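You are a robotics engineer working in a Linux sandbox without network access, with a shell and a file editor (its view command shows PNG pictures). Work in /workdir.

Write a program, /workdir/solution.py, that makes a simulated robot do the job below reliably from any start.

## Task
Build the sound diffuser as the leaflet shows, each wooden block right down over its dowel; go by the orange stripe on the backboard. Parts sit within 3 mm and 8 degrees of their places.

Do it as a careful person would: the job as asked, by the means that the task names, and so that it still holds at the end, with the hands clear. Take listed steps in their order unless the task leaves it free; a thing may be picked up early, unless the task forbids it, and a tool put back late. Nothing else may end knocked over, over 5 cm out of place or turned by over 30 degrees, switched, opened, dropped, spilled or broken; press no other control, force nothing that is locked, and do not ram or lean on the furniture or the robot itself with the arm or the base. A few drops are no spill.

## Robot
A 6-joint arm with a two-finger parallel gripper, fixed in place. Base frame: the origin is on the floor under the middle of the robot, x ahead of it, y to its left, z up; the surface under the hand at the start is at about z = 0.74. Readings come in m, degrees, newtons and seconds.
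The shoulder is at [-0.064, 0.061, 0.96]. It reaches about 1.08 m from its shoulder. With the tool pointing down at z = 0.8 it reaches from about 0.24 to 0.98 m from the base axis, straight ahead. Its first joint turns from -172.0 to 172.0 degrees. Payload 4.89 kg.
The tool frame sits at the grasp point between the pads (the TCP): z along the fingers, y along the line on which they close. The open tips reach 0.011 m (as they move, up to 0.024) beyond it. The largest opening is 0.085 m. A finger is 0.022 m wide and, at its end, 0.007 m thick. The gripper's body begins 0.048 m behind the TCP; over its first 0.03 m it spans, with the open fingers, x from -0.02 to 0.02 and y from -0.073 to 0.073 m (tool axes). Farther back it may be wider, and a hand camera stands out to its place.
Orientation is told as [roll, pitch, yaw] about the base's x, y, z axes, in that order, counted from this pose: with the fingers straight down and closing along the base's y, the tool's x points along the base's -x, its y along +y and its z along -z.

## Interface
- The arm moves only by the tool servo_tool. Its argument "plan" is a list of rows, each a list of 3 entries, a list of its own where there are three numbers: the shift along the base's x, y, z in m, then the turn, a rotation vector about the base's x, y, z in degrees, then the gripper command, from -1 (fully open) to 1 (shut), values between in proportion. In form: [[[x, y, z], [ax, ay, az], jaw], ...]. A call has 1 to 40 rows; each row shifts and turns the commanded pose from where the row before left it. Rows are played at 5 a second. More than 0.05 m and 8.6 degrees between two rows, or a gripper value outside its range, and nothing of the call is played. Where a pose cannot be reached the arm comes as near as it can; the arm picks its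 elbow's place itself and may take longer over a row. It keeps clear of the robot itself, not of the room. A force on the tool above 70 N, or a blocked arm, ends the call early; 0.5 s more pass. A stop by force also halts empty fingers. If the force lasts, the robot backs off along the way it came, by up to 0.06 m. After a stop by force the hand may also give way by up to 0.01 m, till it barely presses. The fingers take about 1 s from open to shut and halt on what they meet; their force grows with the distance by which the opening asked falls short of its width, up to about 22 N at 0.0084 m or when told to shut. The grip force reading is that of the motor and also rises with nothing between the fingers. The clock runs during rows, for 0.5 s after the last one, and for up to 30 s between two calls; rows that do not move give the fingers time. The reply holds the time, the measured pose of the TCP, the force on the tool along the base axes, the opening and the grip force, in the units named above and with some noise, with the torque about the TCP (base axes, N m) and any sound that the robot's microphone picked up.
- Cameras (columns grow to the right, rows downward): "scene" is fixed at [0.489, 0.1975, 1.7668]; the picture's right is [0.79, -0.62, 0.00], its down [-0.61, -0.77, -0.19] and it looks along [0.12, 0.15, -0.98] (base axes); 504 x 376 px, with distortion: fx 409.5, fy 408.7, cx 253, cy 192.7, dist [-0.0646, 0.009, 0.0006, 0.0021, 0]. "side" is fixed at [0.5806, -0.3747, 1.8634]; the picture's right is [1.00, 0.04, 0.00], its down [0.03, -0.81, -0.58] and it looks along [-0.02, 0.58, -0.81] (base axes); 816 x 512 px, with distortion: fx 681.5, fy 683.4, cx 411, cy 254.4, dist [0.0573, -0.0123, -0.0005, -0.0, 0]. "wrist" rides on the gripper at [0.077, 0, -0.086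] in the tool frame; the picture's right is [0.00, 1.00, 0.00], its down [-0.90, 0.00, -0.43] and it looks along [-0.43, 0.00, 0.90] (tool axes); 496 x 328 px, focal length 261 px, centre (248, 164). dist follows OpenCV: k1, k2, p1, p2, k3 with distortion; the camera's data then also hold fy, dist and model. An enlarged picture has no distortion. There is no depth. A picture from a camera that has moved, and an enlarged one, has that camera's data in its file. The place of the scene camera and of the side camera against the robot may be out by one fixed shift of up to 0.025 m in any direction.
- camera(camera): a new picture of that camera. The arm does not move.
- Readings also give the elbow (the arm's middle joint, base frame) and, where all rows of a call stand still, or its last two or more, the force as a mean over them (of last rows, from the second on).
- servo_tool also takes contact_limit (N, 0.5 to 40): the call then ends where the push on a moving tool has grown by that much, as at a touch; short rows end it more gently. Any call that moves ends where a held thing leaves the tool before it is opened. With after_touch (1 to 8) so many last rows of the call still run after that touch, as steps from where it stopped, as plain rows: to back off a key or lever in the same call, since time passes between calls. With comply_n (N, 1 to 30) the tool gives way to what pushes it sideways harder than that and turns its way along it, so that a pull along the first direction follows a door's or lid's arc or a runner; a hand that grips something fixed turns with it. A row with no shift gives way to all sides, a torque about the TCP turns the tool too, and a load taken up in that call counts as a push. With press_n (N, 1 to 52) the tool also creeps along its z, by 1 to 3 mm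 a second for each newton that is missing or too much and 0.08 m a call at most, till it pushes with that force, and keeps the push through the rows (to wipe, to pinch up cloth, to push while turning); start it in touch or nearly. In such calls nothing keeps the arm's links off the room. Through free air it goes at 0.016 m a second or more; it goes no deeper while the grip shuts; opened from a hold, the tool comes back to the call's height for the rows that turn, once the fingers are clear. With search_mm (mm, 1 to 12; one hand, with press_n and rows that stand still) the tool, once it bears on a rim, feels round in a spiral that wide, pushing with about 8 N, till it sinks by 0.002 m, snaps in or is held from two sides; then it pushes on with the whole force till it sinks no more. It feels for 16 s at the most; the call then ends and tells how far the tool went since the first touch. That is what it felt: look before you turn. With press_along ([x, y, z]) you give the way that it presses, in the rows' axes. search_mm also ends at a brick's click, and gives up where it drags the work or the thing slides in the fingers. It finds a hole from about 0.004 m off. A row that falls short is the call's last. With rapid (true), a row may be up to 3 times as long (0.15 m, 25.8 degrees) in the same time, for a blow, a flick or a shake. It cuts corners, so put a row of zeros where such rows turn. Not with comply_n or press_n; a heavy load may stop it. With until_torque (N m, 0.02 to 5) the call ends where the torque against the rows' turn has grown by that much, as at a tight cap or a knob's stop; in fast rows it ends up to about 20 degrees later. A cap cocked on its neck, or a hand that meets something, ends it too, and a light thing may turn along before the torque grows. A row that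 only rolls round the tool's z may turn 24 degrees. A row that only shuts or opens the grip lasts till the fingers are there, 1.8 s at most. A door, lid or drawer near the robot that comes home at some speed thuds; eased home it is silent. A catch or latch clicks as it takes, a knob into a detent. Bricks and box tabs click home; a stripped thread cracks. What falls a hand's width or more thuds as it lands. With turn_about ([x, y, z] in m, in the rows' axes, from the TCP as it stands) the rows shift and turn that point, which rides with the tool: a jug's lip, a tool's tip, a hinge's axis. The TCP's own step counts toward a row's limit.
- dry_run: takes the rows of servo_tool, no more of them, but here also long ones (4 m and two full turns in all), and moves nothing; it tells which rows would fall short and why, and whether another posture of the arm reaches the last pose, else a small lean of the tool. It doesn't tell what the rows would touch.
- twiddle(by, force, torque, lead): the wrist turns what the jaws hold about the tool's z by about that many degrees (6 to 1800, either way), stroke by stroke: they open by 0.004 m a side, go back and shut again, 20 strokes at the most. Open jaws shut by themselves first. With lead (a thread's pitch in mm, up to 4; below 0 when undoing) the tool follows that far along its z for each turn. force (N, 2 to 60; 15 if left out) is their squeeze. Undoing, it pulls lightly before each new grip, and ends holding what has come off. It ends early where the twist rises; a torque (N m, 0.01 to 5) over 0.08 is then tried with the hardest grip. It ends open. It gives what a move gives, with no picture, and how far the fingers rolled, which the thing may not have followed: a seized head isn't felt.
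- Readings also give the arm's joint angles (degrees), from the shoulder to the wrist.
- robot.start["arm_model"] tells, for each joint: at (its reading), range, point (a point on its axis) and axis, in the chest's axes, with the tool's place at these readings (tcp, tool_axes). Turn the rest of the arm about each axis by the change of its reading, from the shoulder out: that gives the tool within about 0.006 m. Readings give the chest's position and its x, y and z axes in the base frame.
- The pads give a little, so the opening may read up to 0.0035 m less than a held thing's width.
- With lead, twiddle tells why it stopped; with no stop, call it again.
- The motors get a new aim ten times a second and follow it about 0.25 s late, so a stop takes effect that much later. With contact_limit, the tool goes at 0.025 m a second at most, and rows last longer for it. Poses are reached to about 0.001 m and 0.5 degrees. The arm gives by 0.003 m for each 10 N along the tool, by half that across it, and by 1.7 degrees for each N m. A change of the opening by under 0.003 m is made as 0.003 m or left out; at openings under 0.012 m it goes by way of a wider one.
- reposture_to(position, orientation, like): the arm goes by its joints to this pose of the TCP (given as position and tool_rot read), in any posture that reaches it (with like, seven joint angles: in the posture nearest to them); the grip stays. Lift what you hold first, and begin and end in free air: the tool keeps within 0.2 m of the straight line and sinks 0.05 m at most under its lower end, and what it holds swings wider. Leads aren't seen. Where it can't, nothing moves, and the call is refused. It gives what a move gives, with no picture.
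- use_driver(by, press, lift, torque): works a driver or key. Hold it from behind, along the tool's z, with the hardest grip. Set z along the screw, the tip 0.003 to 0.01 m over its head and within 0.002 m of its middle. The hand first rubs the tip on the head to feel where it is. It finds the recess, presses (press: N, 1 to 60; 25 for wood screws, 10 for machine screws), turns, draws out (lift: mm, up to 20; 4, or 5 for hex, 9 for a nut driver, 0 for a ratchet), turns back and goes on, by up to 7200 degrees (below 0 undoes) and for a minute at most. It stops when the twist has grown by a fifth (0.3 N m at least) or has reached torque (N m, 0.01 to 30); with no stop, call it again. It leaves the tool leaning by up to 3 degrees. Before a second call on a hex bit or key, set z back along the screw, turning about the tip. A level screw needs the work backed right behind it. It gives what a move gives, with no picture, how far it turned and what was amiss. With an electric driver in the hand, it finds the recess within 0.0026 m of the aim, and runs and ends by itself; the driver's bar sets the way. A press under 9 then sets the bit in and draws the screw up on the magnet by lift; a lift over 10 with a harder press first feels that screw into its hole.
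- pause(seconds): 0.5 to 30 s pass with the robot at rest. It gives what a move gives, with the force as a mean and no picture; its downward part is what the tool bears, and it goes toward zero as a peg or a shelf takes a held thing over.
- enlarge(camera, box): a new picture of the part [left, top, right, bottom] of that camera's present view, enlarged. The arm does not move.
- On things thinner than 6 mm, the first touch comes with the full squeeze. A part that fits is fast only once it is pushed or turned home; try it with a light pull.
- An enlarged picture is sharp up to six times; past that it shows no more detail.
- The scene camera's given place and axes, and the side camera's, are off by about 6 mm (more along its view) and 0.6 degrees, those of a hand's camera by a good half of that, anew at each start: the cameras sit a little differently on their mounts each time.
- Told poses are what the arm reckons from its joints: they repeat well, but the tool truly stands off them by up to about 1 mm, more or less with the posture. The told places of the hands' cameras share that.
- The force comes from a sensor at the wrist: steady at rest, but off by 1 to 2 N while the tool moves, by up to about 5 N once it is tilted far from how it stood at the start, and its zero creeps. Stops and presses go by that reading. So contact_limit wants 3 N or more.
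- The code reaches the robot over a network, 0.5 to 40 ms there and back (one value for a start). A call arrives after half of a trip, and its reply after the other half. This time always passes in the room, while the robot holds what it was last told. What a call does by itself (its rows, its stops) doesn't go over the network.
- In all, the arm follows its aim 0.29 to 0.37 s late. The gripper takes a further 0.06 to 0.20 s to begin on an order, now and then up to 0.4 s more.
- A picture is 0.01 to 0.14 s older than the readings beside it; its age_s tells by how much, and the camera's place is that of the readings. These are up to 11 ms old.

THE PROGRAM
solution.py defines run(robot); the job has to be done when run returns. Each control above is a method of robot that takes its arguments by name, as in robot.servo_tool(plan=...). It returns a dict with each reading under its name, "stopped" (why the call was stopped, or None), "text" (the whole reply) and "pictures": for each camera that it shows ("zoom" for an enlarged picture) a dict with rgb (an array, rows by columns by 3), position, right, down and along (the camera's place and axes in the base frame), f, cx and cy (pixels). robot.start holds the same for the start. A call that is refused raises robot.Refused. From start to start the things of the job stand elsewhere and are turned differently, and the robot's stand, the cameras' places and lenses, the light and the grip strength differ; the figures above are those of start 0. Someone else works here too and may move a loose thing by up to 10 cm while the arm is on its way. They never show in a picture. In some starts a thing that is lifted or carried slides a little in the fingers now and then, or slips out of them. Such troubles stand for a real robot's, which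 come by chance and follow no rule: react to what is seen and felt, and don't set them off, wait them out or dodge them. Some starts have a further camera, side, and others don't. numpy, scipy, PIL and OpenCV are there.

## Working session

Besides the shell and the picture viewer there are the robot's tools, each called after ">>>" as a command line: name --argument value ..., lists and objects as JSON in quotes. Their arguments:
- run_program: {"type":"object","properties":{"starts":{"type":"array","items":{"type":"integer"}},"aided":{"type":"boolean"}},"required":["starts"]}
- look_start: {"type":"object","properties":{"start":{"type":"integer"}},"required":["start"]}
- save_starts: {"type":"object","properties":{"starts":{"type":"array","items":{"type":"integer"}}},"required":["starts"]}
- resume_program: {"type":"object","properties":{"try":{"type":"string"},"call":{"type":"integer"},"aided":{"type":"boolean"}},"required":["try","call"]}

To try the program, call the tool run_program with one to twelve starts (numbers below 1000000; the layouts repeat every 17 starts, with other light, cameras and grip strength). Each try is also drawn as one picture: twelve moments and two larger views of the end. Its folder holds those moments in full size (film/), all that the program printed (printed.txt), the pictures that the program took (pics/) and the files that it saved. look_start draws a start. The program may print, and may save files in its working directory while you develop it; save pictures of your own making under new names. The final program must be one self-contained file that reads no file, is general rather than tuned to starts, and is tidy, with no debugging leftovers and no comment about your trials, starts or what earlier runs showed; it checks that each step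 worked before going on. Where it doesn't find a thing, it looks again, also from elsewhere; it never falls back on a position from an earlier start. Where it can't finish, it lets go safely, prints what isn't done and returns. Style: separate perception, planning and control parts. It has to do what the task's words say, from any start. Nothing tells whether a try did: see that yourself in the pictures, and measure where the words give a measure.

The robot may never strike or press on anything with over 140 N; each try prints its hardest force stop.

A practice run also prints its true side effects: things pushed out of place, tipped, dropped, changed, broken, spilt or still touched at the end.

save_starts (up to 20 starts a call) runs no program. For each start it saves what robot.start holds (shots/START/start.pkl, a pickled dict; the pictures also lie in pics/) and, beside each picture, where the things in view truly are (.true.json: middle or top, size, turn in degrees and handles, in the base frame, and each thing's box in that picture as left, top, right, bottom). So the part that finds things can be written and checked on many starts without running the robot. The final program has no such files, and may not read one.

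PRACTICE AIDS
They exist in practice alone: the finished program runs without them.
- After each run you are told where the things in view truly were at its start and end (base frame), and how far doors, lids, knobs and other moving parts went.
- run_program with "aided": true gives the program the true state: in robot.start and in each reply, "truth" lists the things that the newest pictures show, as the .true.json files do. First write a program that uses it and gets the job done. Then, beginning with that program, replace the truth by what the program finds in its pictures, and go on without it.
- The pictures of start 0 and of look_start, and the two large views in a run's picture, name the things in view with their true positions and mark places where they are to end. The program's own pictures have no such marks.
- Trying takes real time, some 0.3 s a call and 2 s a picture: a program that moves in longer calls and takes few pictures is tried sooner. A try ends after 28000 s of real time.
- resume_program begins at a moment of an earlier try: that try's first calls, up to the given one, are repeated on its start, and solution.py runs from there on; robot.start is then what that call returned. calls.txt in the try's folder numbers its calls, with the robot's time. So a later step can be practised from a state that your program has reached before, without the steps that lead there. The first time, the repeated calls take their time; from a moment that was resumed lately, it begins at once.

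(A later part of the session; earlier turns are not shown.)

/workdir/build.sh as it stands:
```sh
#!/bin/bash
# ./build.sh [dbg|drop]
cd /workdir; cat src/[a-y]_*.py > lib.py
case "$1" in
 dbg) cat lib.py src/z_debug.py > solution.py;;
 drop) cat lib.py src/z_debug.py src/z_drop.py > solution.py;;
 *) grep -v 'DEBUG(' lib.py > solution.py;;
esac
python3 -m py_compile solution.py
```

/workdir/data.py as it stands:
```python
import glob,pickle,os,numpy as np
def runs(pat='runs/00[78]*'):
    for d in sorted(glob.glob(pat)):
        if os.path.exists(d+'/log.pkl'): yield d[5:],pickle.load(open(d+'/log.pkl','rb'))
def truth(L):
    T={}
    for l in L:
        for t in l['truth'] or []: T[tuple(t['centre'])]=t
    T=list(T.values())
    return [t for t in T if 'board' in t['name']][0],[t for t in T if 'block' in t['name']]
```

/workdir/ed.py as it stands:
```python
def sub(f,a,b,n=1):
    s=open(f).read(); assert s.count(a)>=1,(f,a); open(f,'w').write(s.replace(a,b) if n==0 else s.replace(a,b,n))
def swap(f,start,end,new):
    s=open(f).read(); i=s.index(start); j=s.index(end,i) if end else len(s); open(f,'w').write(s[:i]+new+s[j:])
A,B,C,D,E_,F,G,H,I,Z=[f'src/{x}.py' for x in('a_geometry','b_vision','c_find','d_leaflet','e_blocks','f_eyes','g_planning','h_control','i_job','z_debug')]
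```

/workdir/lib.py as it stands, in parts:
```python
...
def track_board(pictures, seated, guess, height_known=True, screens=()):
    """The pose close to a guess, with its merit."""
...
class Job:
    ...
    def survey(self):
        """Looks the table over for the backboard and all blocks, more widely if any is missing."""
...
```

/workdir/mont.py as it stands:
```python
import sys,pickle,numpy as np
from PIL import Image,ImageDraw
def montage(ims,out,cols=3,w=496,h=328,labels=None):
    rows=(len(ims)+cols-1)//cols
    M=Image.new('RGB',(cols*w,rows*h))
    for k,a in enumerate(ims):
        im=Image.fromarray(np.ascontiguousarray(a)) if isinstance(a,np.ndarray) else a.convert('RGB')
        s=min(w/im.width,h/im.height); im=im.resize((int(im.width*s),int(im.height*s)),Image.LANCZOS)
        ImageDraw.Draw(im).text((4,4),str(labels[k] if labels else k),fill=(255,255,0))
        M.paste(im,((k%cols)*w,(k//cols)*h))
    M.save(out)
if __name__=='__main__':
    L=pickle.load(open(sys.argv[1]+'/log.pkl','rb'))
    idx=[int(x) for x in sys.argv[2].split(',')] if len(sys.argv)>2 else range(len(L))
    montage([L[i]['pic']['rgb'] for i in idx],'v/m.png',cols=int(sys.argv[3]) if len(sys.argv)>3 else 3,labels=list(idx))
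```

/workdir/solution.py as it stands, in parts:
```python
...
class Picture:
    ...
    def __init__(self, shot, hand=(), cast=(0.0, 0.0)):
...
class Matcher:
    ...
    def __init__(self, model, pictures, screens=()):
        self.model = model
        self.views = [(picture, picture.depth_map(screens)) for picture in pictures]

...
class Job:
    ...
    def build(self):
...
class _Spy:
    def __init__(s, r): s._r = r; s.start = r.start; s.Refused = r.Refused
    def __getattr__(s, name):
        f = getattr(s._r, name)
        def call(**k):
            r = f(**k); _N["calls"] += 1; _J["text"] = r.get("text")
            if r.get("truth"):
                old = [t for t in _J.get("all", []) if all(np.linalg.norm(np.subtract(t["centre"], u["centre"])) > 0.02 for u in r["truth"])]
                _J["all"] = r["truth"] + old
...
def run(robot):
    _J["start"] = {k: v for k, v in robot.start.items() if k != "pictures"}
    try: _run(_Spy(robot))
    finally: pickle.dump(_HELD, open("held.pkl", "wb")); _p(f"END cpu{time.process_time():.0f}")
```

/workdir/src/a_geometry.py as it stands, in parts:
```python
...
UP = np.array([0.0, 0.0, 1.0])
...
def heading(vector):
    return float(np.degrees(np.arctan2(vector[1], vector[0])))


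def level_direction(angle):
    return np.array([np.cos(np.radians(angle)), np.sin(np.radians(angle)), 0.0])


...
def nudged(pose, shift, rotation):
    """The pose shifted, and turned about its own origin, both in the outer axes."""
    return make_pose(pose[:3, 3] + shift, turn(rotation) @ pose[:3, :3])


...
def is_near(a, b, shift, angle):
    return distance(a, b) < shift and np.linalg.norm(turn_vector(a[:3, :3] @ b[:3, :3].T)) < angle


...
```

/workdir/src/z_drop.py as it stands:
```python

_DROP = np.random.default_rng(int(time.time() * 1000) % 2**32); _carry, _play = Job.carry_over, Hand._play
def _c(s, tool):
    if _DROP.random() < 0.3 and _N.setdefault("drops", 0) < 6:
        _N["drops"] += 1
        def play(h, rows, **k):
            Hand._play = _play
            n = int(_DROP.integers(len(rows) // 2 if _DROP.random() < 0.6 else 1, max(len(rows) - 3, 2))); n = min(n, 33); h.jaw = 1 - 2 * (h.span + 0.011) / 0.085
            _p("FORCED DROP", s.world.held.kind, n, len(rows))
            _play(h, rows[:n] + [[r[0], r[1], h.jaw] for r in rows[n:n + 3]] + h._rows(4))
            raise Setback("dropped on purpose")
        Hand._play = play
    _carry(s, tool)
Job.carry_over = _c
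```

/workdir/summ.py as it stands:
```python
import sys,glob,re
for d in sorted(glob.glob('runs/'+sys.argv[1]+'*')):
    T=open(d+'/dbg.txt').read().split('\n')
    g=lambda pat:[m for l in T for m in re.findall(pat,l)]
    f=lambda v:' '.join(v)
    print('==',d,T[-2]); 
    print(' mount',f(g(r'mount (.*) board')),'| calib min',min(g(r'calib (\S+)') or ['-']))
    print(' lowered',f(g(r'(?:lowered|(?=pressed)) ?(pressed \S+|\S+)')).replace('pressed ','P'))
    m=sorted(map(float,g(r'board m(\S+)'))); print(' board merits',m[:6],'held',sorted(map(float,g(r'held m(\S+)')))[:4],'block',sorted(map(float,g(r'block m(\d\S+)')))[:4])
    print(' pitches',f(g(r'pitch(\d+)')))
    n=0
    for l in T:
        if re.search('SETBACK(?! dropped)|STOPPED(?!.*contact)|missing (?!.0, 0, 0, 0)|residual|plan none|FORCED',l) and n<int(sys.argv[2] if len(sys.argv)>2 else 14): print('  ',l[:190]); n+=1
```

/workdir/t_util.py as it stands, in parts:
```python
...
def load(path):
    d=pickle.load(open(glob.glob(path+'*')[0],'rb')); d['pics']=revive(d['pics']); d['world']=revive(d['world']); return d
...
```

```bash
cd /workdir; python3 - <<'E'
from ed import *
sub(Z,'''    def __init__(s, r): s._r = r; s.start = r.start; s.Refused = r.Refused
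''','''    def __init__(s, r):
        s._r = r; s.start = r.start; s.Refused = r.Refused
        if "wrist" not in s.start.get("pictures", {}):
            s.start = dict(r.start); s.start["pictures"] = {c: r.camera(camera=c)["pictures"][c] for c in ("scene", "wrist")}
            s.start.setdefault("arm_model", RESUME_MODEL)
        _J["start"] = {k: v for k, v in s.start.items() if k != "pictures"}
''')
sub(Z,'''    _J["start"] = {k: v for k, v in robot.start.items() if k != "pictures"}\n''','')
E
cat > resume.sh <<'E'
#!/bin/bash
# ./resume.sh START : dbg build that can be resumed
./build.sh dbg; python3 -c "
import pickle; print('RESUME_MODEL =', pickle.load(open('shots/$1/start.pkl','rb'))['arm_model'])" >> solution.py
E
chmod +x resume.sh; ./resume.sh 49; tail -c 300 solution.py
```

```text
75, 0.0], [0.0, 0.0, 0.0], [-0.8368, 0.5475, 0.0], [0.8368, -0.5475, 0.0], [-0.5475, -0.8368, -0.0003], [0.0, 0.0004, -1.0]], 'slides': [False, False, False, False, False, False, False], 'tcp': [0.2049, 0.4664, 0.1055], 'tool_axes': [[-1.0, 0.0009, 0.0], [0.0009, 1.0, 0.0004], [0.0, 0.0004, -1.0]]}
```

>>> resume_program --try "021_start49" --call 59 --aided true

```text
start 49: the program ran to its end; ended at 1044 s after 523 calls; force stops 0; side effects: none; picture: runs/023_start49/film.png
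truly, at the start (base frame, m): diffuser backboard middle [0.623, 0.552, 0.766], turned -45.0 degrees; diffuser block middle [0.413, 0.617, 0.763], turned 44.0 degrees; diffuser block middle [0.727, 0.334, 0.763], turned -43.0 degrees; diffuser block middle [0.752, 0.266, 0.763], turned -143.0 degrees; diffuser block middle [0.349, 0.711, 0.776], turned -42.0 degrees; diffuser block middle [0.414, 0.694, 0.763], turned 33.0 degrees; diffuser block middle [0.68, 0.381, 0.776], turned -163.0 degrees; diffuser block middle [0.502, 0.651, 0.776], turned 41.0 degrees; diffuser block middle [0.781, 0.373, 0.776], turned -114.0 degrees; diffuser block middle [0.846, 0.342, 0.788], turned -54.0 degrees; diffuser block middle [0.409, 0.8, 0.788], turned 171.0 degrees; diffuser block middle [0.468, 0.72, 0.788], turned -47.0 degrees; diffuser block middle [0.735, 0.453, 0.788], turned -47.0 degrees; diffuser block middle [0.84, 0.441, 0.801], turned 22.0 degrees; diffuser block middle [0.909, 0.406, 0.801], turned -46.0 degrees; diffuser block middle [0.501, 0.838, 0.801], turned 48.0 degrees
truly, at the end (base frame, m): diffuser backboard middle [0.623, 0.553, 0.766], turned -45.0 degrees; diffuser block middle [0.626, 0.47, 0.781], turned -45.0 degrees; diffuser block middle [0.57, 0.527, 0.781], turned -45.0 degrees; diffuser block middle [0.598, 0.612, 0.781], turned 135.0 degrees; diffuser block middle [0.626, 0.584, 0.794], turned -135.0 degrees; diffuser block middle [0.683, 0.584, 0.781], turned 45.0 degrees; diffuser block middle [0.711, 0.556, 0.794], turned -135.0 degrees; diffuser block middle [0.626, 0.528, 0.794], turned -45.0 degrees; diffuser block middle [0.542, 0.556, 0.794], turned 135.0 degrees; diffuser block middle [0.598, 0.499, 0.806], turned -45.0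 degrees; diffuser block middle [0.626, 0.641, 0.806], turned -45.0 degrees; diffuser block middle [0.598, 0.556, 0.806], turned -135.0 degrees; diffuser block middle [0.683, 0.528, 0.806], turned -45.0 degrees; diffuser block middle [0.654, 0.613, 0.819], turned 45.0 degrees; diffuser block middle [0.655, 0.555, 0.819], turned 45.0 degrees; diffuser block middle [0.57, 0.584, 0.819], turned 135.0 degrees
Looking again, since the block has left the fingers.
Done: all blocks are down on their dowels as the leaflet shows.
```

```bash
cd /workdir; rm -rf runs/02[23]*/pics; ./build.sh dbg
```

```text
(no output)
```

>>> run_program --starts '[100,101,102,103,104,105,106,107]' --aided false

```text
start 100: the program ran to its end; ended at 787 s after 447 calls; force stops 0; side effects: none; picture: runs/024_start100/film.png
truly, at the start (base frame, m): diffuser backboard middle [0.623, 0.552, 0.766], turned -45.0 degrees; diffuser block middle [0.413, 0.617, 0.763], turned 44.0 degrees; diffuser block middle [0.727, 0.334, 0.763], turned -43.0 degrees; diffuser block middle [0.752, 0.266, 0.763], turned -143.0 degrees; diffuser block middle [0.349, 0.711, 0.776], turned -42.0 degrees; diffuser block middle [0.414, 0.694, 0.763], turned 33.0 degrees; diffuser block middle [0.68, 0.381, 0.776], turned -163.0 degrees; diffuser block middle [0.502, 0.651, 0.776], turned 41.0 degrees; diffuser block middle [0.781, 0.373, 0.776], turned -114.0 degrees; diffuser block middle [0.846, 0.342, 0.788], turned -54.0 degrees; diffuser block middle [0.409, 0.8, 0.788], turned 171.0 degrees; diffuser block middle [0.468, 0.72, 0.788], turned -47.0 degrees; diffuser block middle [0.735, 0.453, 0.788], turned -47.0 degrees; diffuser block middle [0.84, 0.441, 0.801],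 turned 22.0 degrees; diffuser block middle [0.909, 0.406, 0.801], turned -46.0 degrees; diffuser block middle [0.501, 0.838, 0.801], turned 48.0 degrees
truly, at the end (base frame, m): diffuser backboard middle [0.623, 0.552, 0.766], turned -45.0 degrees; diffuser block middle [0.598, 0.612, 0.781], turned 45.0 degrees; diffuser block middle [0.57, 0.527, 0.781], turned -45.0 degrees; diffuser block middle [0.626, 0.471, 0.781], turned 45.0 degrees; diffuser block middle [0.626, 0.527, 0.794], turned -45.0 degrees; diffuser block middle [0.682, 0.583, 0.781], turned 45.0 degrees; diffuser block middle [0.711, 0.555, 0.794], turned -135.0 degrees; diffuser block middle [0.626, 0.583, 0.794], turned -45.0 degrees; diffuser block middle [0.541, 0.555, 0.794], turned 135.0 degrees; diffuser block middle [0.626, 0.639, 0.806], turned -45.0 degrees; diffuser block middle [0.598, 0.555, 0.806], turned 45.0 degrees; diffuser block middle [0.598, 0.499, 0.806], turned -135.0 degrees; diffuser block middle [0.683, 0.527, 0.806], turned -135.0 degrees; diffuser block middle [0.654, 0.612, 0.819], turned 45.0 degrees; diffuser block middle [0.654, 0.498, 0.819], turned 45.0 degrees; diffuser block middle [0.569, 0.583, 0.819], turned 135.0 degrees
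Done: all blocks are down on their dowels as the leaflet shows.

start 101: the program ran to its end; ended at 938 s after 554 calls; force stops 0; side effects: none; picture: runs/024_start101/film.png
truly, at the start (base frame, m): diffuser backboard middle [0.512, 0.443, 0.766], turned -43.0 degrees; diffuser block middle [0.363, 0.514, 0.763], turned -139.0 degrees; diffuser block middle [0.655, 0.228, 0.763], turned 145.0 degrees; diffuser block middle [0.703, 0.197, 0.763], turned 48.0 degrees; diffuser block middle [0.233, 0.594, 0.776], turned -41.0 degrees; diffuser block middle [0.323, 0.577, 0.763], turned 133.0 degrees; diffuser block middle [0.578, 0.27, 0.776], turned -57.0 degrees; diffuser block middle [0.409, 0.552, 0.776], turned -46.0 degrees; diffuser block middle [0.684, 0.293, 0.776], turned -47.0 degrees; diffuser block middle [0.741, 0.24, 0.788], turned -52.0 degrees; diffuser block middle [0.32, 0.669, 0.788], turned 171.0 degrees; diffuser block middle [0.37, 0.632, 0.788], turned 49.0 degrees; diffuser block middle [0.682, 0.395, 0.788], turned -78.0 degrees; diffuser block middle [0.766, 0.371, 0.801], turned -20.0 degrees; diffuser block middle [0.802, 0.305, 0.801], turned -44.0 degrees; diffuser block middle [0.369, 0.715, 0.801], turned 43.0 degrees
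truly, at the end (base frame, m): diffuser backboard middle [0.512, 0.443, 0.766], turned -43.0 degrees; diffuser block middle [0.485, 0.502, 0.781], turned -133.0 degrees; diffuser block middle [0.518, 0.362, 0.781], turned -44.0 degrees; diffuser block middle [0.459, 0.417, 0.781], turned -133.0 degrees; diffuser block middle [0.514, 0.475, 0.794], turned -133.0 degrees; diffuser block middle [0.571, 0.477, 0.781], turned 137.0 degrees; diffuser block middle [0.516, 0.418, 0.794], turned -133.0 degrees; diffuser block middle [0.599, 0.449, 0.794], turned -133.0 degrees; diffuser block middle [0.431, 0.444, 0.794], turned -133.0 degrees; diffuser block middle [0.512, 0.53, 0.806], turned -43.0 degrees; diffuser block middle [0.572, 0.42, 0.806], turned 47.0 degrees; diffuser block middle [0.487, 0.445, 0.806], turned 47.0 degrees; diffuser block middle [0.489, 0.389, 0.806], turned -43.0 degrees; diffuser block middle [0.541, 0.503, 0.819], turned -134.0 degrees; diffuser block middle [0.543, 0.448, 0.819], turned -43.0 degrees; diffuser block middle [0.457, 0.473, 0.819], turned 46.0 degrees
Looking again, since the block has left the fingers.
Done: all blocks are down on their dowels as the leaflet shows.

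start 102: the program ran to its end; ended at 922 s after 534 calls; force stops 0; side effects: none; picture: runs/024_start102/film.png
truly, at the start (base frame, m): diffuser backboard middle [0.621, 0.412, 0.766], turned -44.0 degrees; diffuser block middle [0.458, 0.437, 0.763], turned 134.0 degrees; diffuser block middle [0.719, 0.16, 0.763], turned -34.0 degrees; diffuser block middle [0.783, 0.14, 0.763], turned -43.0 degrees; diffuser block middle [0.358, 0.563, 0.776], turned 61.0 degrees; diffuser block middle [0.368, 0.459, 0.761], turned -179.0 degrees; diffuser block middle [0.649, 0.215, 0.776], turned 84.0 degrees; diffuser block middle [0.558, 0.574, 0.776], turned -83.0 degrees; diffuser block middle [0.746, 0.224, 0.776], turned 128.0 degrees; diffuser block middle [0.848, 0.232, 0.788], turned 94.0 degrees; diffuser block middle [0.422, 0.63, 0.788], turned 43.0 degrees; diffuser block middle [0.465, 0.578, 0.788], turned -46.0 degrees; diffuser block middle [0.735, 0.314, 0.788], turned -46.0 degrees; diffuser block middle [0.853, 0.323, 0.801], turned -42.0 degrees; diffuser block middle [0.895, 0.278, 0.801], turned -33.0 degrees; diffuser block middle [0.472, 0.697, 0.801], turned -43.0 degrees
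truly, at the end (base frame, m): diffuser backboard middle [0.622, 0.413, 0.766], turned -44.0 degrees; diffuser block middle [0.681, 0.445, 0.781], turned 46.0 degrees; diffuser block middle [0.569, 0.387, 0.781], turned 136.0 degrees; diffuser block middle [0.596, 0.471, 0.781], turned -134.0 degrees; diffuser block middle [0.624, 0.444, 0.794], turned 46.0 degrees; diffuser block middle [0.626, 0.33, 0.781], turned 46.0 degrees; diffuser block middle [0.71, 0.416, 0.794], turned -44.0 degrees; diffuser block middle [0.54, 0.414, 0.794], turned -134.0 degrees; diffuser block middle [0.625, 0.387, 0.794], turned 46.0 degrees; diffuser block middle [0.597, 0.359, 0.806], turned 136.0 degrees; diffuser block middle [0.596, 0.415, 0.806], turned 46.0 degrees; diffuser block middle [0.682, 0.388, 0.806], turned 136.0 degrees; diffuser block middle [0.624, 0.5, 0.806], turned -44.0 degrees; diffuser block middle [0.652, 0.472, 0.819], turned -134.0 degrees; diffuser block middle [0.653, 0.359, 0.819], turned -134.0 degrees; diffuser block middle [0.653, 0.416, 0.819], turned -134.0 degrees
Looking again, since the block has left the fingers.
Looking again, since the block has left the fingers.
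Done: all blocks are down on their dowels as the leaflet shows.

start 103: the program ran to its end; ended at 908 s after 525 calls; force stops 0; side effects: none; picture: runs/024_start103/film.png
truly, at the start (base frame, m): diffuser backboard middle [0.667, 0.354, 0.766], turned 136.0 degrees; diffuser block middle [0.393, 0.36, 0.76], turned 170.0 degrees; diffuser block middle [0.699, 0.097, 0.763], turned -102.0 degrees; diffuser block middle [0.774, 0.025, 0.763], turned 53.0 degrees; diffuser block middle [0.349, 0.499, 0.776], turned -42.0 degrees; diffuser block middle [0.404, 0.444, 0.763], turned -38.0 degrees; diffuser block middle [0.634, 0.141, 0.776], turned 164.0 degrees; diffuser block middle [0.525, 0.471, 0.776], turned 101.0 degrees; diffuser block middle [0.819, 0.192, 0.776], turned 142.0 degrees; diffuser block middle [0.846, 0.13, 0.788], turned -54.0 degrees; diffuser block middle [0.413, 0.563, 0.788], turned -51.0 degrees; diffuser block middle [0.453, 0.491, 0.788], turned -65.0 degrees; diffuser block middle [0.732, 0.227, 0.788], turned 21.0 degrees; diffuser block middle [0.854, 0.249, 0.801], turned -43.0 degrees; diffuser block middle [0.936, 0.192, 0.801], turned 95.0 degrees; diffuser block middle [0.446, 0.627, 0.801], turned 174.0 degrees
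truly, at the end (base frame, m): diffuser backboard middle [0.668, 0.354, 0.766], turned 136.0 degrees; diffuser block middle [0.694, 0.295, 0.781], turned 46.0 degrees; diffuser block middle [0.664, 0.436, 0.781], turned -44.0 degrees; diffuser block middle [0.722, 0.38, 0.781], turned -44.0 degrees; diffuser block middle [0.749, 0.352, 0.794], turned -134.0 degrees; diffuser block middle [0.609, 0.322, 0.781], turned 136.0 degrees; diffuser block middle [0.664, 0.379, 0.794], turned 46.0 degrees; diffuser block middle [0.666, 0.323, 0.794], turned 46.0 degrees; diffuser block middle [0.581, 0.35, 0.794], turned 136.0 degrees; diffuser block middle [0.692, 0.408, 0.806], turned -134.0 degrees; diffuser block middle [0.693, 0.352, 0.806], turned -44.0 degrees; diffuser block middle [0.666, 0.266, 0.806], turned 136.0 degrees; diffuser block middle [0.608, 0.378, 0.806], turned 46.0 degrees; diffuser block middle [0.635, 0.407, 0.819], turned -44.0 degrees; diffuser block middle [0.638, 0.294, 0.819], turned 46.0 degrees; diffuser block middle [0.637, 0.35, 0.819], turned 136.0 degrees
Looking again, since the block isn't where it was.
Looking again, since the block has left the fingers.
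Done: all blocks are down on their dowels as the leaflet shows.

start 104: the program ran to its end; ended at 800 s after 445 calls; force stops 0; side effects: none; picture: runs/024_start104/film.png
truly, at the start (base frame, m): diffuser backboard middle [0.658, 0.517, 0.766], turned -45.0 degrees; diffuser block middle [0.528, 0.574, 0.763], turned -49.0 degrees; diffuser block middle [0.721, 0.29, 0.763], turned 15.0 degrees; diffuser block middle [0.824, 0.262, 0.763], turned 66.0 degrees; diffuser block middle [0.375, 0.618, 0.776], turned -84.0 degrees; diffuser block middle [0.415, 0.557, 0.761], turned 78.0 degrees; diffuser block middle [0.664, 0.325, 0.776], turned -72.0 degrees; diffuser block middle [0.569, 0.656, 0.776], turned -102.0 degrees; diffuser block middle [0.826, 0.362, 0.776], turned -49.0 degrees; diffuser block middle [0.881, 0.307, 0.788], turned -54.0 degrees; diffuser block middle [0.435, 0.691, 0.788], turned 128.0 degrees; diffuser block middle [0.517, 0.704, 0.788], turned -145.0 degrees; diffuser block middle [0.785, 0.434, 0.788], turned 67.0 degrees; diffuser block middle [0.906, 0.435, 0.801], turned 89.0 degrees; diffuser block middle [0.945, 0.371, 0.801], turned -46.0 degrees; diffuser block middle [0.495, 0.818, 0.801], turned 2.0 degrees
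truly, at the end (base frame, m): diffuser backboard middle [0.658, 0.517, 0.766], turned -45.0 degrees; diffuser block middle [0.661, 0.435, 0.781], turned 135.0 degrees; diffuser block middle [0.632, 0.577, 0.781], turned 45.0 degrees; diffuser block middle [0.717, 0.548, 0.781], turned -135.0 degrees; diffuser block middle [0.577, 0.52, 0.794], turned -135.0 degrees; diffuser block middle [0.604, 0.492, 0.781], turned -135.0 degrees; diffuser block middle [0.661, 0.492, 0.794], turned -45.0 degrees; diffuser block middle [0.661, 0.549, 0.794], turned 135.0 degrees; diffuser block middle [0.745, 0.52, 0.794], turned -135.0 degrees; diffuser block middle [0.662, 0.605, 0.806], turned -135.0 degrees; diffuser block middle [0.632, 0.464, 0.806], turned 135.0 degrees; diffuser block middle [0.633, 0.52, 0.806], turned 45.0 degrees; diffuser block middle [0.717, 0.492, 0.806], turned -135.0 degrees; diffuser block middle [0.689, 0.519, 0.819], turned -135.0 degrees; diffuser block middle [0.604, 0.549, 0.819], turned -135.0 degrees; diffuser block middle [0.689, 0.463, 0.819], turned 45.0 degrees
Done: all blocks are down on their dowels as the leaflet shows.

start 105: the program ran to its end; ended at 786 s after 441 calls; force stops 0; side effects: none; picture: runs/024_start105/film.png
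truly, at the start (base frame, m): diffuser backboard middle [0.693, 0.482, 0.766], turned -45.0 degrees; diffuser block middle [0.507, 0.496, 0.763], turned 179.0 degrees; diffuser block middle [0.788, 0.224, 0.763], turned -65.0 degrees; diffuser block middle [0.831, 0.176, 0.763], turned -69.0 degrees; diffuser block middle [0.42, 0.641, 0.776], turned -42.0 degrees; diffuser block middle [0.439, 0.565, 0.763], turned -69.0 degrees; diffuser block middle [0.677, 0.243, 0.759], turned 32.0 degrees; diffuser block middle [0.564, 0.591, 0.776], turned 177.0 degrees; diffuser block middle [0.811, 0.326, 0.776], turned 67.0 degrees; diffuser block middle [0.848, 0.255, 0.788], turned -150.0 degrees; diffuser block middle [0.473, 0.709, 0.788], turned 166.0 degrees; diffuser block middle [0.539, 0.649, 0.788], turned -47.0 degrees; diffuser block middle [0.828, 0.418, 0.788], turned 63.0 degrees; diffuser block middle [0.925, 0.391, 0.801], turned -43.0 degrees; diffuser block middle [0.942, 0.328, 0.801], turned -129.0 degrees; diffuser block middle [0.509, 0.764, 0.801], turned 35.0 degrees
truly, at the end (base frame, m): diffuser backboard middle [0.694, 0.482, 0.766], turned -45.0 degrees; diffuser block middle [0.669, 0.541, 0.781], turned 45.0 degrees; diffuser block middle [0.64, 0.457, 0.781], turned -45.0 degrees; diffuser block middle [0.697, 0.4, 0.781], turned 135.0 degrees; diffuser block middle [0.612, 0.485, 0.794], turned -45.0 degrees; diffuser block middle [0.753, 0.513, 0.781], turned -135.0 degrees; diffuser block middle [0.781, 0.485, 0.794], turned -45.0 degrees; diffuser block middle [0.696, 0.456, 0.794], turned -45.0 degrees; diffuser block middle [0.697, 0.514, 0.794], turned 45.0 degrees; diffuser block middle [0.669, 0.485, 0.806], turned -135.0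 degrees; diffuser block middle [0.669, 0.428, 0.806], turned 45.0 degrees; diffuser block middle [0.697, 0.569, 0.806], turned -45.0 degrees; diffuser block middle [0.752, 0.457, 0.806], turned -45.0 degrees; diffuser block middle [0.725, 0.485, 0.819], turned -135.0 degrees; diffuser block middle [0.64, 0.513, 0.819], turned 135.0 degrees; diffuser block middle [0.725, 0.428, 0.819], turned 135.0 degrees
Done: all blocks are down on their dowels as the leaflet shows.

start 106: the program ran to its end; ended at 975 s after 544 calls; force stops 0; side effects: none; picture: runs/024_start106/film.png
truly, at the start (base frame, m): diffuser backboard middle [0.592, 0.512, 0.766], turned -45.0 degrees; diffuser block middle [0.382, 0.515, 0.76], turned -141.0 degrees; diffuser block middle [0.656, 0.258, 0.763], turned -126.0 degrees; diffuser block middle [0.751, 0.238, 0.763], turned -43.0 degrees; diffuser block middle [0.318, 0.705, 0.776], turned -87.0 degrees; diffuser block middle [0.369, 0.586, 0.763], turned -44.0 degrees; diffuser block middle [0.657, 0.344, 0.776], turned -162.0 degrees; diffuser block middle [0.515, 0.651, 0.776], turned 5.0 degrees; diffuser block middle [0.759, 0.357, 0.776], turned -49.0 degrees; diffuser block middle [0.814, 0.301, 0.788], turned -54.0 degrees; diffuser block middle [0.382, 0.734, 0.788], turned -51.0 degrees; diffuser block middle [0.437, 0.679, 0.788], turned -47.0 degrees; diffuser block middle [0.728, 0.45, 0.788], turned 144.0 degrees; diffuser block middle [0.802, 0.402, 0.801], turned 113.0 degrees; diffuser block middle [0.877, 0.356, 0.801], turned -36.0 degrees; diffuser block middle [0.437, 0.804, 0.801], turned 143.0 degrees
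truly, at the end (base frame, m): diffuser backboard middle [0.592, 0.512, 0.766], turned -45.0 degrees; diffuser block middle [0.538, 0.486, 0.781], turned -135.0 degrees; diffuser block middle [0.595, 0.43, 0.781], turned 135.0 degrees; diffuser block middle [0.651, 0.543, 0.781], turned 135.0 degrees; diffuser block middle [0.595, 0.487, 0.794], turned 135.0 degrees; diffuser block middle [0.566, 0.571, 0.781], turned -135.0 degrees; diffuser block middle [0.68, 0.515, 0.794], turned 135.0 degrees; diffuser block middle [0.594, 0.543, 0.794], turned -135.0 degrees; diffuser block middle [0.51, 0.515, 0.794], turned -45.0 degrees; diffuser block middle [0.567, 0.514, 0.806], turned -45.0 degrees; diffuser block middle [0.567, 0.458, 0.806], turned -45.0 degrees; diffuser block middle [0.595, 0.599, 0.806], turned -135.0 degrees; diffuser block middle [0.651, 0.486, 0.806], turned 45.0 degrees; diffuser block middle [0.623, 0.571, 0.819], turned 135.0 degrees; diffuser block middle [0.622, 0.458, 0.819], turned 135.0 degrees; diffuser block middle [0.538, 0.542, 0.819], turned 135.0 degrees
Looking again, since the block has left the fingers.
Looking again, since the block has left the fingers.
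Looking again, since the block has left the fingers.
Done: all blocks are down on their dowels as the leaflet shows.

start 107: the program ran to its end; ended at 761 s after 455 calls; force stops 0; side effects: none; picture: runs/024_start107/film.png
truly, at the start (base frame, m): diffuser backboard middle [0.597, 0.456, 0.766], turned -135.0 degrees; diffuser block middle [0.404, 0.482, 0.763], turned -155.0 degrees; diffuser block middle [0.701, 0.211, 0.763], turned -132.0 degrees; diffuser block middle [0.681, 0.14, 0.759], turned 145.0 degrees; diffuser block middle [0.314, 0.605, 0.776], turned -42.0 degrees; diffuser block middle [0.31, 0.514, 0.76], turned 164.0 degrees; diffuser block middle [0.648, 0.251, 0.776], turned 167.0 degrees; diffuser block middle [0.468, 0.545, 0.776], turned -93.0 degrees; diffuser block middle [0.724, 0.268, 0.776], turned -51.0 degrees; diffuser block middle [0.823, 0.224, 0.788], turned -8.0 degrees; diffuser block middle [0.377, 0.669, 0.788], turned -51.0 degrees; diffuser block middle [0.433, 0.614, 0.788], turned -47.0 degrees; diffuser block middle [0.727, 0.35, 0.788], turned 121.0 degrees; diffuser block middle [0.819, 0.355, 0.801], turned -43.0 degrees; diffuser block middle [0.874, 0.3, 0.801], turned -46.0 degrees; diffuser block middle [0.454, 0.74, 0.801], turned 91.0 degrees
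truly, at the end (base frame, m): diffuser backboard middle [0.597, 0.456, 0.766], turned -135.0 degrees; diffuser block middle [0.657, 0.482, 0.781], turned 45.0 degrees; diffuser block middle [0.515, 0.454, 0.781], turned -135.0 degrees; diffuser block middle [0.572, 0.51, 0.781], turned 45.0 degrees; diffuser block middle [0.572, 0.454, 0.794], turned -135.0 degrees; diffuser block middle [0.629, 0.397, 0.781], turned 135.0 degrees; diffuser block middle [0.6, 0.538, 0.794], turned 46.0 degrees; diffuser block middle [0.6, 0.369, 0.794], turned -45.0 degrees; diffuser block middle [0.629, 0.454, 0.794], turned -45.0 degrees; diffuser block middle [0.685, 0.454, 0.806], turned -45.0 degrees; diffuser block middle [0.573, 0.397, 0.806], turned 135.0 degrees; diffuser block middle [0.6, 0.482, 0.806], turned -45.0 degrees; diffuser block middle [0.544, 0.481, 0.806], turned 135.0 degrees; diffuser block middle [0.656, 0.425, 0.819], turned 135.0 degrees; diffuser block middle [0.628, 0.51, 0.819], turned -135.0 degrees; diffuser block middle [0.544, 0.425, 0.819], turned 135.0 degrees
Done: all blocks are down on their dowels as the leaflet shows.
```

```bash
cd /workdir; rm -rf runs/024*/pics; python3 summ.py 024 6 | cut -c1-170 | grep -v "mount\|pitches"
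```

```text
== runs/024_start100 [447] END cpu43
 lowered 0.7 1.0 1.1 0.9 0.9 1.0 1.0 0.9 1.1 1.2 0.8 1.0 0.7 0.8 0.9 0.5
 board merits [0.6, 0.67, 0.67, 0.69, 0.69, 0.7] held [0.75, 0.83, 0.84, 0.85] block [0.88, 0.89, 0.91, 0.91]
   [110] plan none
== runs/024_start101 [554] END cpu71
 lowered 1.3 1.4 1.1 10.4 P1.0 1.1 0.8 1.3 1.3 1.6 0.7 0.9 49.9 11.8 P1.1 0.6 1.2 0.7 25.1 1.3
 board merits [0.61, 0.62, 0.63, 0.63, 0.63, 0.63] held [0.8, 0.81, 0.81, 0.82] block [0.76, 0.88, 0.9, 0.91]
   [91] residual [-0.5  0.  -2.5] [0. 0. 0.] {}
   [93] plan none
   [118] residual [ 0.   -0.2  -2.22] [0. 0. 0.] {}
   [142] residual [ 0.1  -0.3  -2.22] [0. 0. 0.] {}
   [251] STOPPED stopped in row 6: the held thing left the tool; the commanded pose is now the measured one [0.6382, 0.4303, 0.9209] [0.6, 0.8, -0.1] [-0.11, 0.07, -0.01]
   [251] SETBACK the block has left the fingers
== runs/024_start102 [534] END cpu54
 lowered 0.9 1.0 1.0 0.9 1.4 0.8 1.4 10.5 P10.2 1.2 1.1 1.2 0.7 0.8 0.5 0.9 0.7 0.9
 board merits [0.63, 0.63, 0.67, 0.67, 0.68, 0.68] held [0.81, 0.82, 0.82, 0.82] block [0.89, 0.92, 0.92, 0.93]
   [107] residual [-0.3   0.   -2.26] [-0.07  0.07 -0.  ] {}
   [216] residual [ 0.5   1.   -2.33] [ 0.07  0.07 -0.  ] {}
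   [273] residual [ 0.1  -0.3  -2.28] [0. 0. 0.] {}
   [420] STOPPED stopped in row 16: the held thing left the tool; the commanded pose is now the measured one [0.5908, 0.5025, 0.9928] [-1.1, 0.4, 0.9] [-0.06, -0.16, -0.0
   [420] SETBACK the block has left the fingers
   [451] STOPPED stopped in row 7: the held thing left the tool; the commanded pose is now the measured one [0.7936, 0.3103, 0.8776] [-0.8, -0.1, 0.6] [0.02, -0.1, -0.03]
== runs/024_start103 [525] END cpu54
 lowered 9.6 P0.6 0.7 0.8 0.7 0.9 1.2 0.8 0.7 0.6 1.0 0.8 0.8 0.7 0.4 0.9 0.7
 board merits [0.67, 0.68, 0.69, 0.69, 0.7, 0.7] held [0.81, 0.83, 0.84, 0.84] block [0.01, 0.79, 0.84, 0.9]
   [81] residual [-0.7  -0.1  -3.21] [0. 0. 0.] {}
   [102] residual [-0.2   0.1  -2.55] [0. 0. 0.] {}
   [123] residual [-0.4   0.1  -2.55] [-0.43  0.56  0.01] {}
   [152] SETBACK the block isn't where it was
   [371] residual [ 0.2   0.2  -2.59] [0. 0. 0.] {}
   [400] residual [ 0.08 -0.25  3.79] [-0.    0.14 -0.  ] {'contact_limit': 10}
== runs/024_start104 [445] END cpu40
 lowered 0.9 0.9 0.4 0.9 1.4 1.3 1.0 0.8 0.8 0.7 0.7 0.7 0.6 0.3 0.2 0.8
 board merits [0.51, 0.53, 0.62, 0.63, 0.64, 0.64] held [0.8, 0.81, 0.81, 0.82] block [0.77, 0.88, 0.9, 0.92]
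   [59] residual [ 1.57 -1.45  0.78] [-0.26  0.21  0.26] {}
   [183] residual [-0.4   0.   -2.27] [0. 0. 0.] {}
   [324] residual [-0.4  -0.9  -2.12] [0. 0. 0.] {}
   [393] residual [-2.37  1.99 -0.35] [ 0.29 -0.06  0.25] {}
== runs/024_start105 [441] END cpu42
 lowered 1.3 1.2 1.0 9.9 P1.0 1.3 1.3 1.1 0.9 0.5 0.9 0.6 0.2 1.0 0.5 0.9 0.7
 board merits [0.61, 0.65, 0.65, 0.66, 0.67, 0.67] held [0.78, 0.79, 0.82, 0.82] block [0.81, 0.86, 0.92, 0.92]
   [70] residual [-0.1  -0.4   2.23] [-0.07 -0.21  0.  ] {'contact_limit': 10}
   [143] residual [-0.2  -0.3  -2.73] [0. 0. 0.] {}
   [282] residual [ 0.1  -0.7  -2.47] [0. 0. 0.] {}
== runs/024_start106 [544] END cpu59
 lowered 0.9 1.2 1.0 1.3 1.5 0.9 1.3 9.8 P0.6 1.2 0.9 1.1 1.0 0.9 0.9 0.6 0.9
 board merits [0.61, 0.62, 0.63, 0.63, 0.63, 0.64] held [0.81, 0.82, 0.82, 0.83] block [0.8, 0.83, 0.89, 0.89]
   [240] residual [ 0.3   0.   -3.49] [-0.34  0.79 -0.05] {}
   [283] residual [-0.5  -0.5  -2.39] [0. 0. 0.] {}
   [329] residual [-0.5  -0.2  -2.14] [0. 0. 0.] {}
   [341] STOPPED stopped in row 8: the held thing left the tool; the commanded pose is now the measured one [0.7472, 0.4522, 0.944] [0.3, 0.1, -0.5] [-0.01, 0.04, -0.01] 
   [341] SETBACK the block has left the fingers
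   [432] STOPPED stopped in row 9: the held thing left the tool; the commanded pose is now the measured one [0.743, 0.4083, 0.8837] [0.9, 0.5, -0.3] [-0.09, 0.14, -0.01] 
== runs/024_start107 [455] END cpu44
 lowered 0.9 1.0 1.1 1.0 1.1 1.0 1.1 1.3 0.8 0.6 1.0 1.3 0.7 0.7 0.4 1.1
 board merits [0.65, 0.66, 0.67, 0.68, 0.68, 0.69] held [0.81, 0.83, 0.85, 0.86] block [0.82, 0.89, 0.91, 0.91]
   [215] residual [ 0.7  -0.3  -2.16] [ 0.07  0.07 -0.  ] {}
   [237] residual [-0.1  0.1 -2.2] [0. 0. 0.] {}
```

View /workdir/runs/024_start107/film.png

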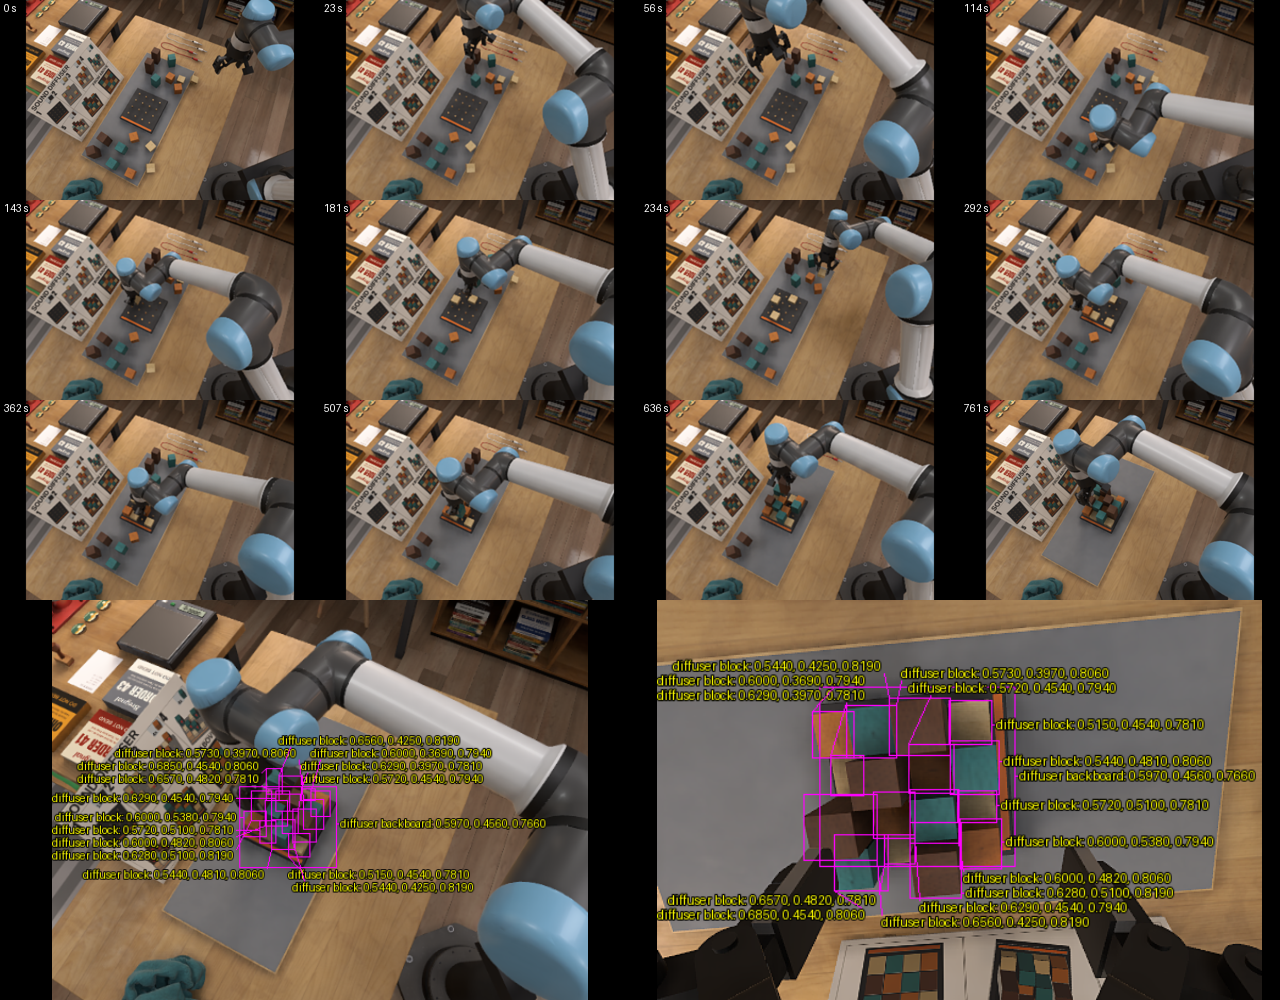

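```bash
cd /workdir; grep -n -B3 -A3 "board m0.5" runs/024_start104/dbg.txt | cut -c1-150 | head -50; grep "calib\|mount" runs/024_start104/dbg.txt | tr '\n' ' '; python3 - <<'E'
import glob,re
for d in sorted(glob.glob('runs/0[12]*')):
    try: T=open(d+'/dbg.txt').read()
    except: continue
    m=sorted((float(b),int(a)) for a,b in re.findall(r'\[(\d+)\] board m(\S+)',T))
    if m and m[0][0]<0.56: print(d,m[:4])
E
```

```text
182-[288] block m0.95 change [-0.13  0.23 -0.11] [-0.11 -0.04  0.34]
183-[290] grip 0.0384
184-[292] held m0.92 [ 0.47  0.65 42.81] [0.69 0.23 0.09] change [ 0.22  0.59 -0.26]
185:[294] board m0.51 moved [-0.01  0.35] 0.01
186-[295] held m0.87 [ 0.28  0.75 42.7 ] [ 0.63 -0.12  0.09] change [-0.19  0.1  -0.11]
187-[297] held m0.87 [ 0.3   0.69 42.87] [0.58 0.04 0.11] change [ 0.02 -0.06  0.17]
188:[298] board m0.53 moved [ 0.13 -0.28] -0.11
189-[298] lineup [-0.36 -0.12 -0.26] max 0.44
190-[301] held m0.95 [ 0.37  0.83 42.84] [0.65 0.05 0.18] change [ 0.07  0.14 -0.03]
191-[301] lowered 0.7 [-1.3 -0.3  4.5]
[21] calib 0.79 [21] calib 0.81 [21] calib 0.76 [21] calib 0.79 [21] calib 0.77 [21] calib 0.78 [21] calib 0.79 [21] calib 0.82 [21] calib 0.80 [21] mount [5.4  0.3  1.45] [ 0.04 -0.34 -0.51] board [660.31 520.74 768.2 ] -45.01 miss 0.19 runs/011_start13 [(0.5, 452), (0.59, 456), (0.6, 459), (0.6, 462)]
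runs/011_start7 [(0.5, 281), (0.61, 498), (0.61, 502), (0.61, 511)]
runs/013_start12 [(0.54, 368), (0.54, 372), (0.54, 375), (0.55, 378)]
runs/018_start59 [(0.55, 549), (0.56, 553), (0.56, 556), (0.59, 651)]
runs/018_start60 [(0.47, 239), (0.5, 176), (0.5, 212), (0.5, 271)]
runs/021_start41 [(0.52, 430), (0.53, 399), (0.55, 220), (0.55, 610)]
runs/021_start49 [(0.52, 576), (0.52, 580), (0.58, 751), (0.58, 777)]
runs/021_start61 [(0.49, 434), (0.54, 734), (0.54, 741), (0.55, 710)]
runs/023_start49 [(0.52, 380), (0.53, 384), (0.54, 387), (0.6, 348)]
runs/024_start104 [(0.51, 294), (0.53, 298), (0.62, 372), (0.63, 375)]
```

```bash
cd /workdir; cat > /tmp/s.py <<'E'
import sys; sys.path.insert(0,'/workdir')
from t_util import *
rng=np.random.default_rng(0); out=[]
for f in sorted(glob.glob('runs/02[14]*/d*survey.pkl'))[::2]:
    d=load(f[:-4]); w=d['world']
    P=sorted(d['pics'],key=lambda p:np.linalg.norm(p.position-w.board[:3,3]))
    scr=[b.box for b in w.loose]
    for pics in (P[:1],P[:6]):
        true=track_board(pics,w.seated,w.board,screens=scr)[1]; worst=[]
        for k in range(8):
            s=rng.choice([0.004,0.008,0.02,0.04,0.08]); a=rng.uniform(0,360) if k%2 else heading(w.board[:3,0])+90*rng.integers(4)
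            g=nudged(w.board,level_direction(a)*s,UP*(rng.normal()*3 if k%2 else 0))
            p,m=track_board(pics,w.seated,g,screens=scr)
            if is_near(p,g,0.0015,1.0): worst.append((round(m,2),s))
        out.append((len(pics),len(w.seated),round(true,2),max(worst,default=(0,0))))
for n in (1,6):
    o=[x for x in out if x[0]==n]; print(n,'true min',sorted(x[2] for x in o)[:6],'false max',sorted([(x[3],x[1]) for x in o])[-6:])
E
python3 /tmp/s.py
```

```text
1 true min [0.54, 0.61, 0.62, 0.62, 0.64, 0.65] false max [((0.39, np.float64(0.008)), 10), ((0.39, np.float64(0.04)), 3), ((0.41, np.float64(0.04)), 1), ((0.43, np.float64(0.004)), 8), ((0.44, np.float64(0.004)), 14), ((0.48, np.float64(0.04)), 0)]
6 true min [0.52, 0.58, 0.58, 0.59, 0.59, 0.59] false max [((0.33, np.float64(0.008)), 12), ((0.35, np.float64(0.008)), 14), ((0.39, np.float64(0.04)), 0), ((0.4, np.float64(0.04)), 0), ((0.41, np.float64(0.04)), 0), ((0.63, np.float64(0.004)), 0)]
```

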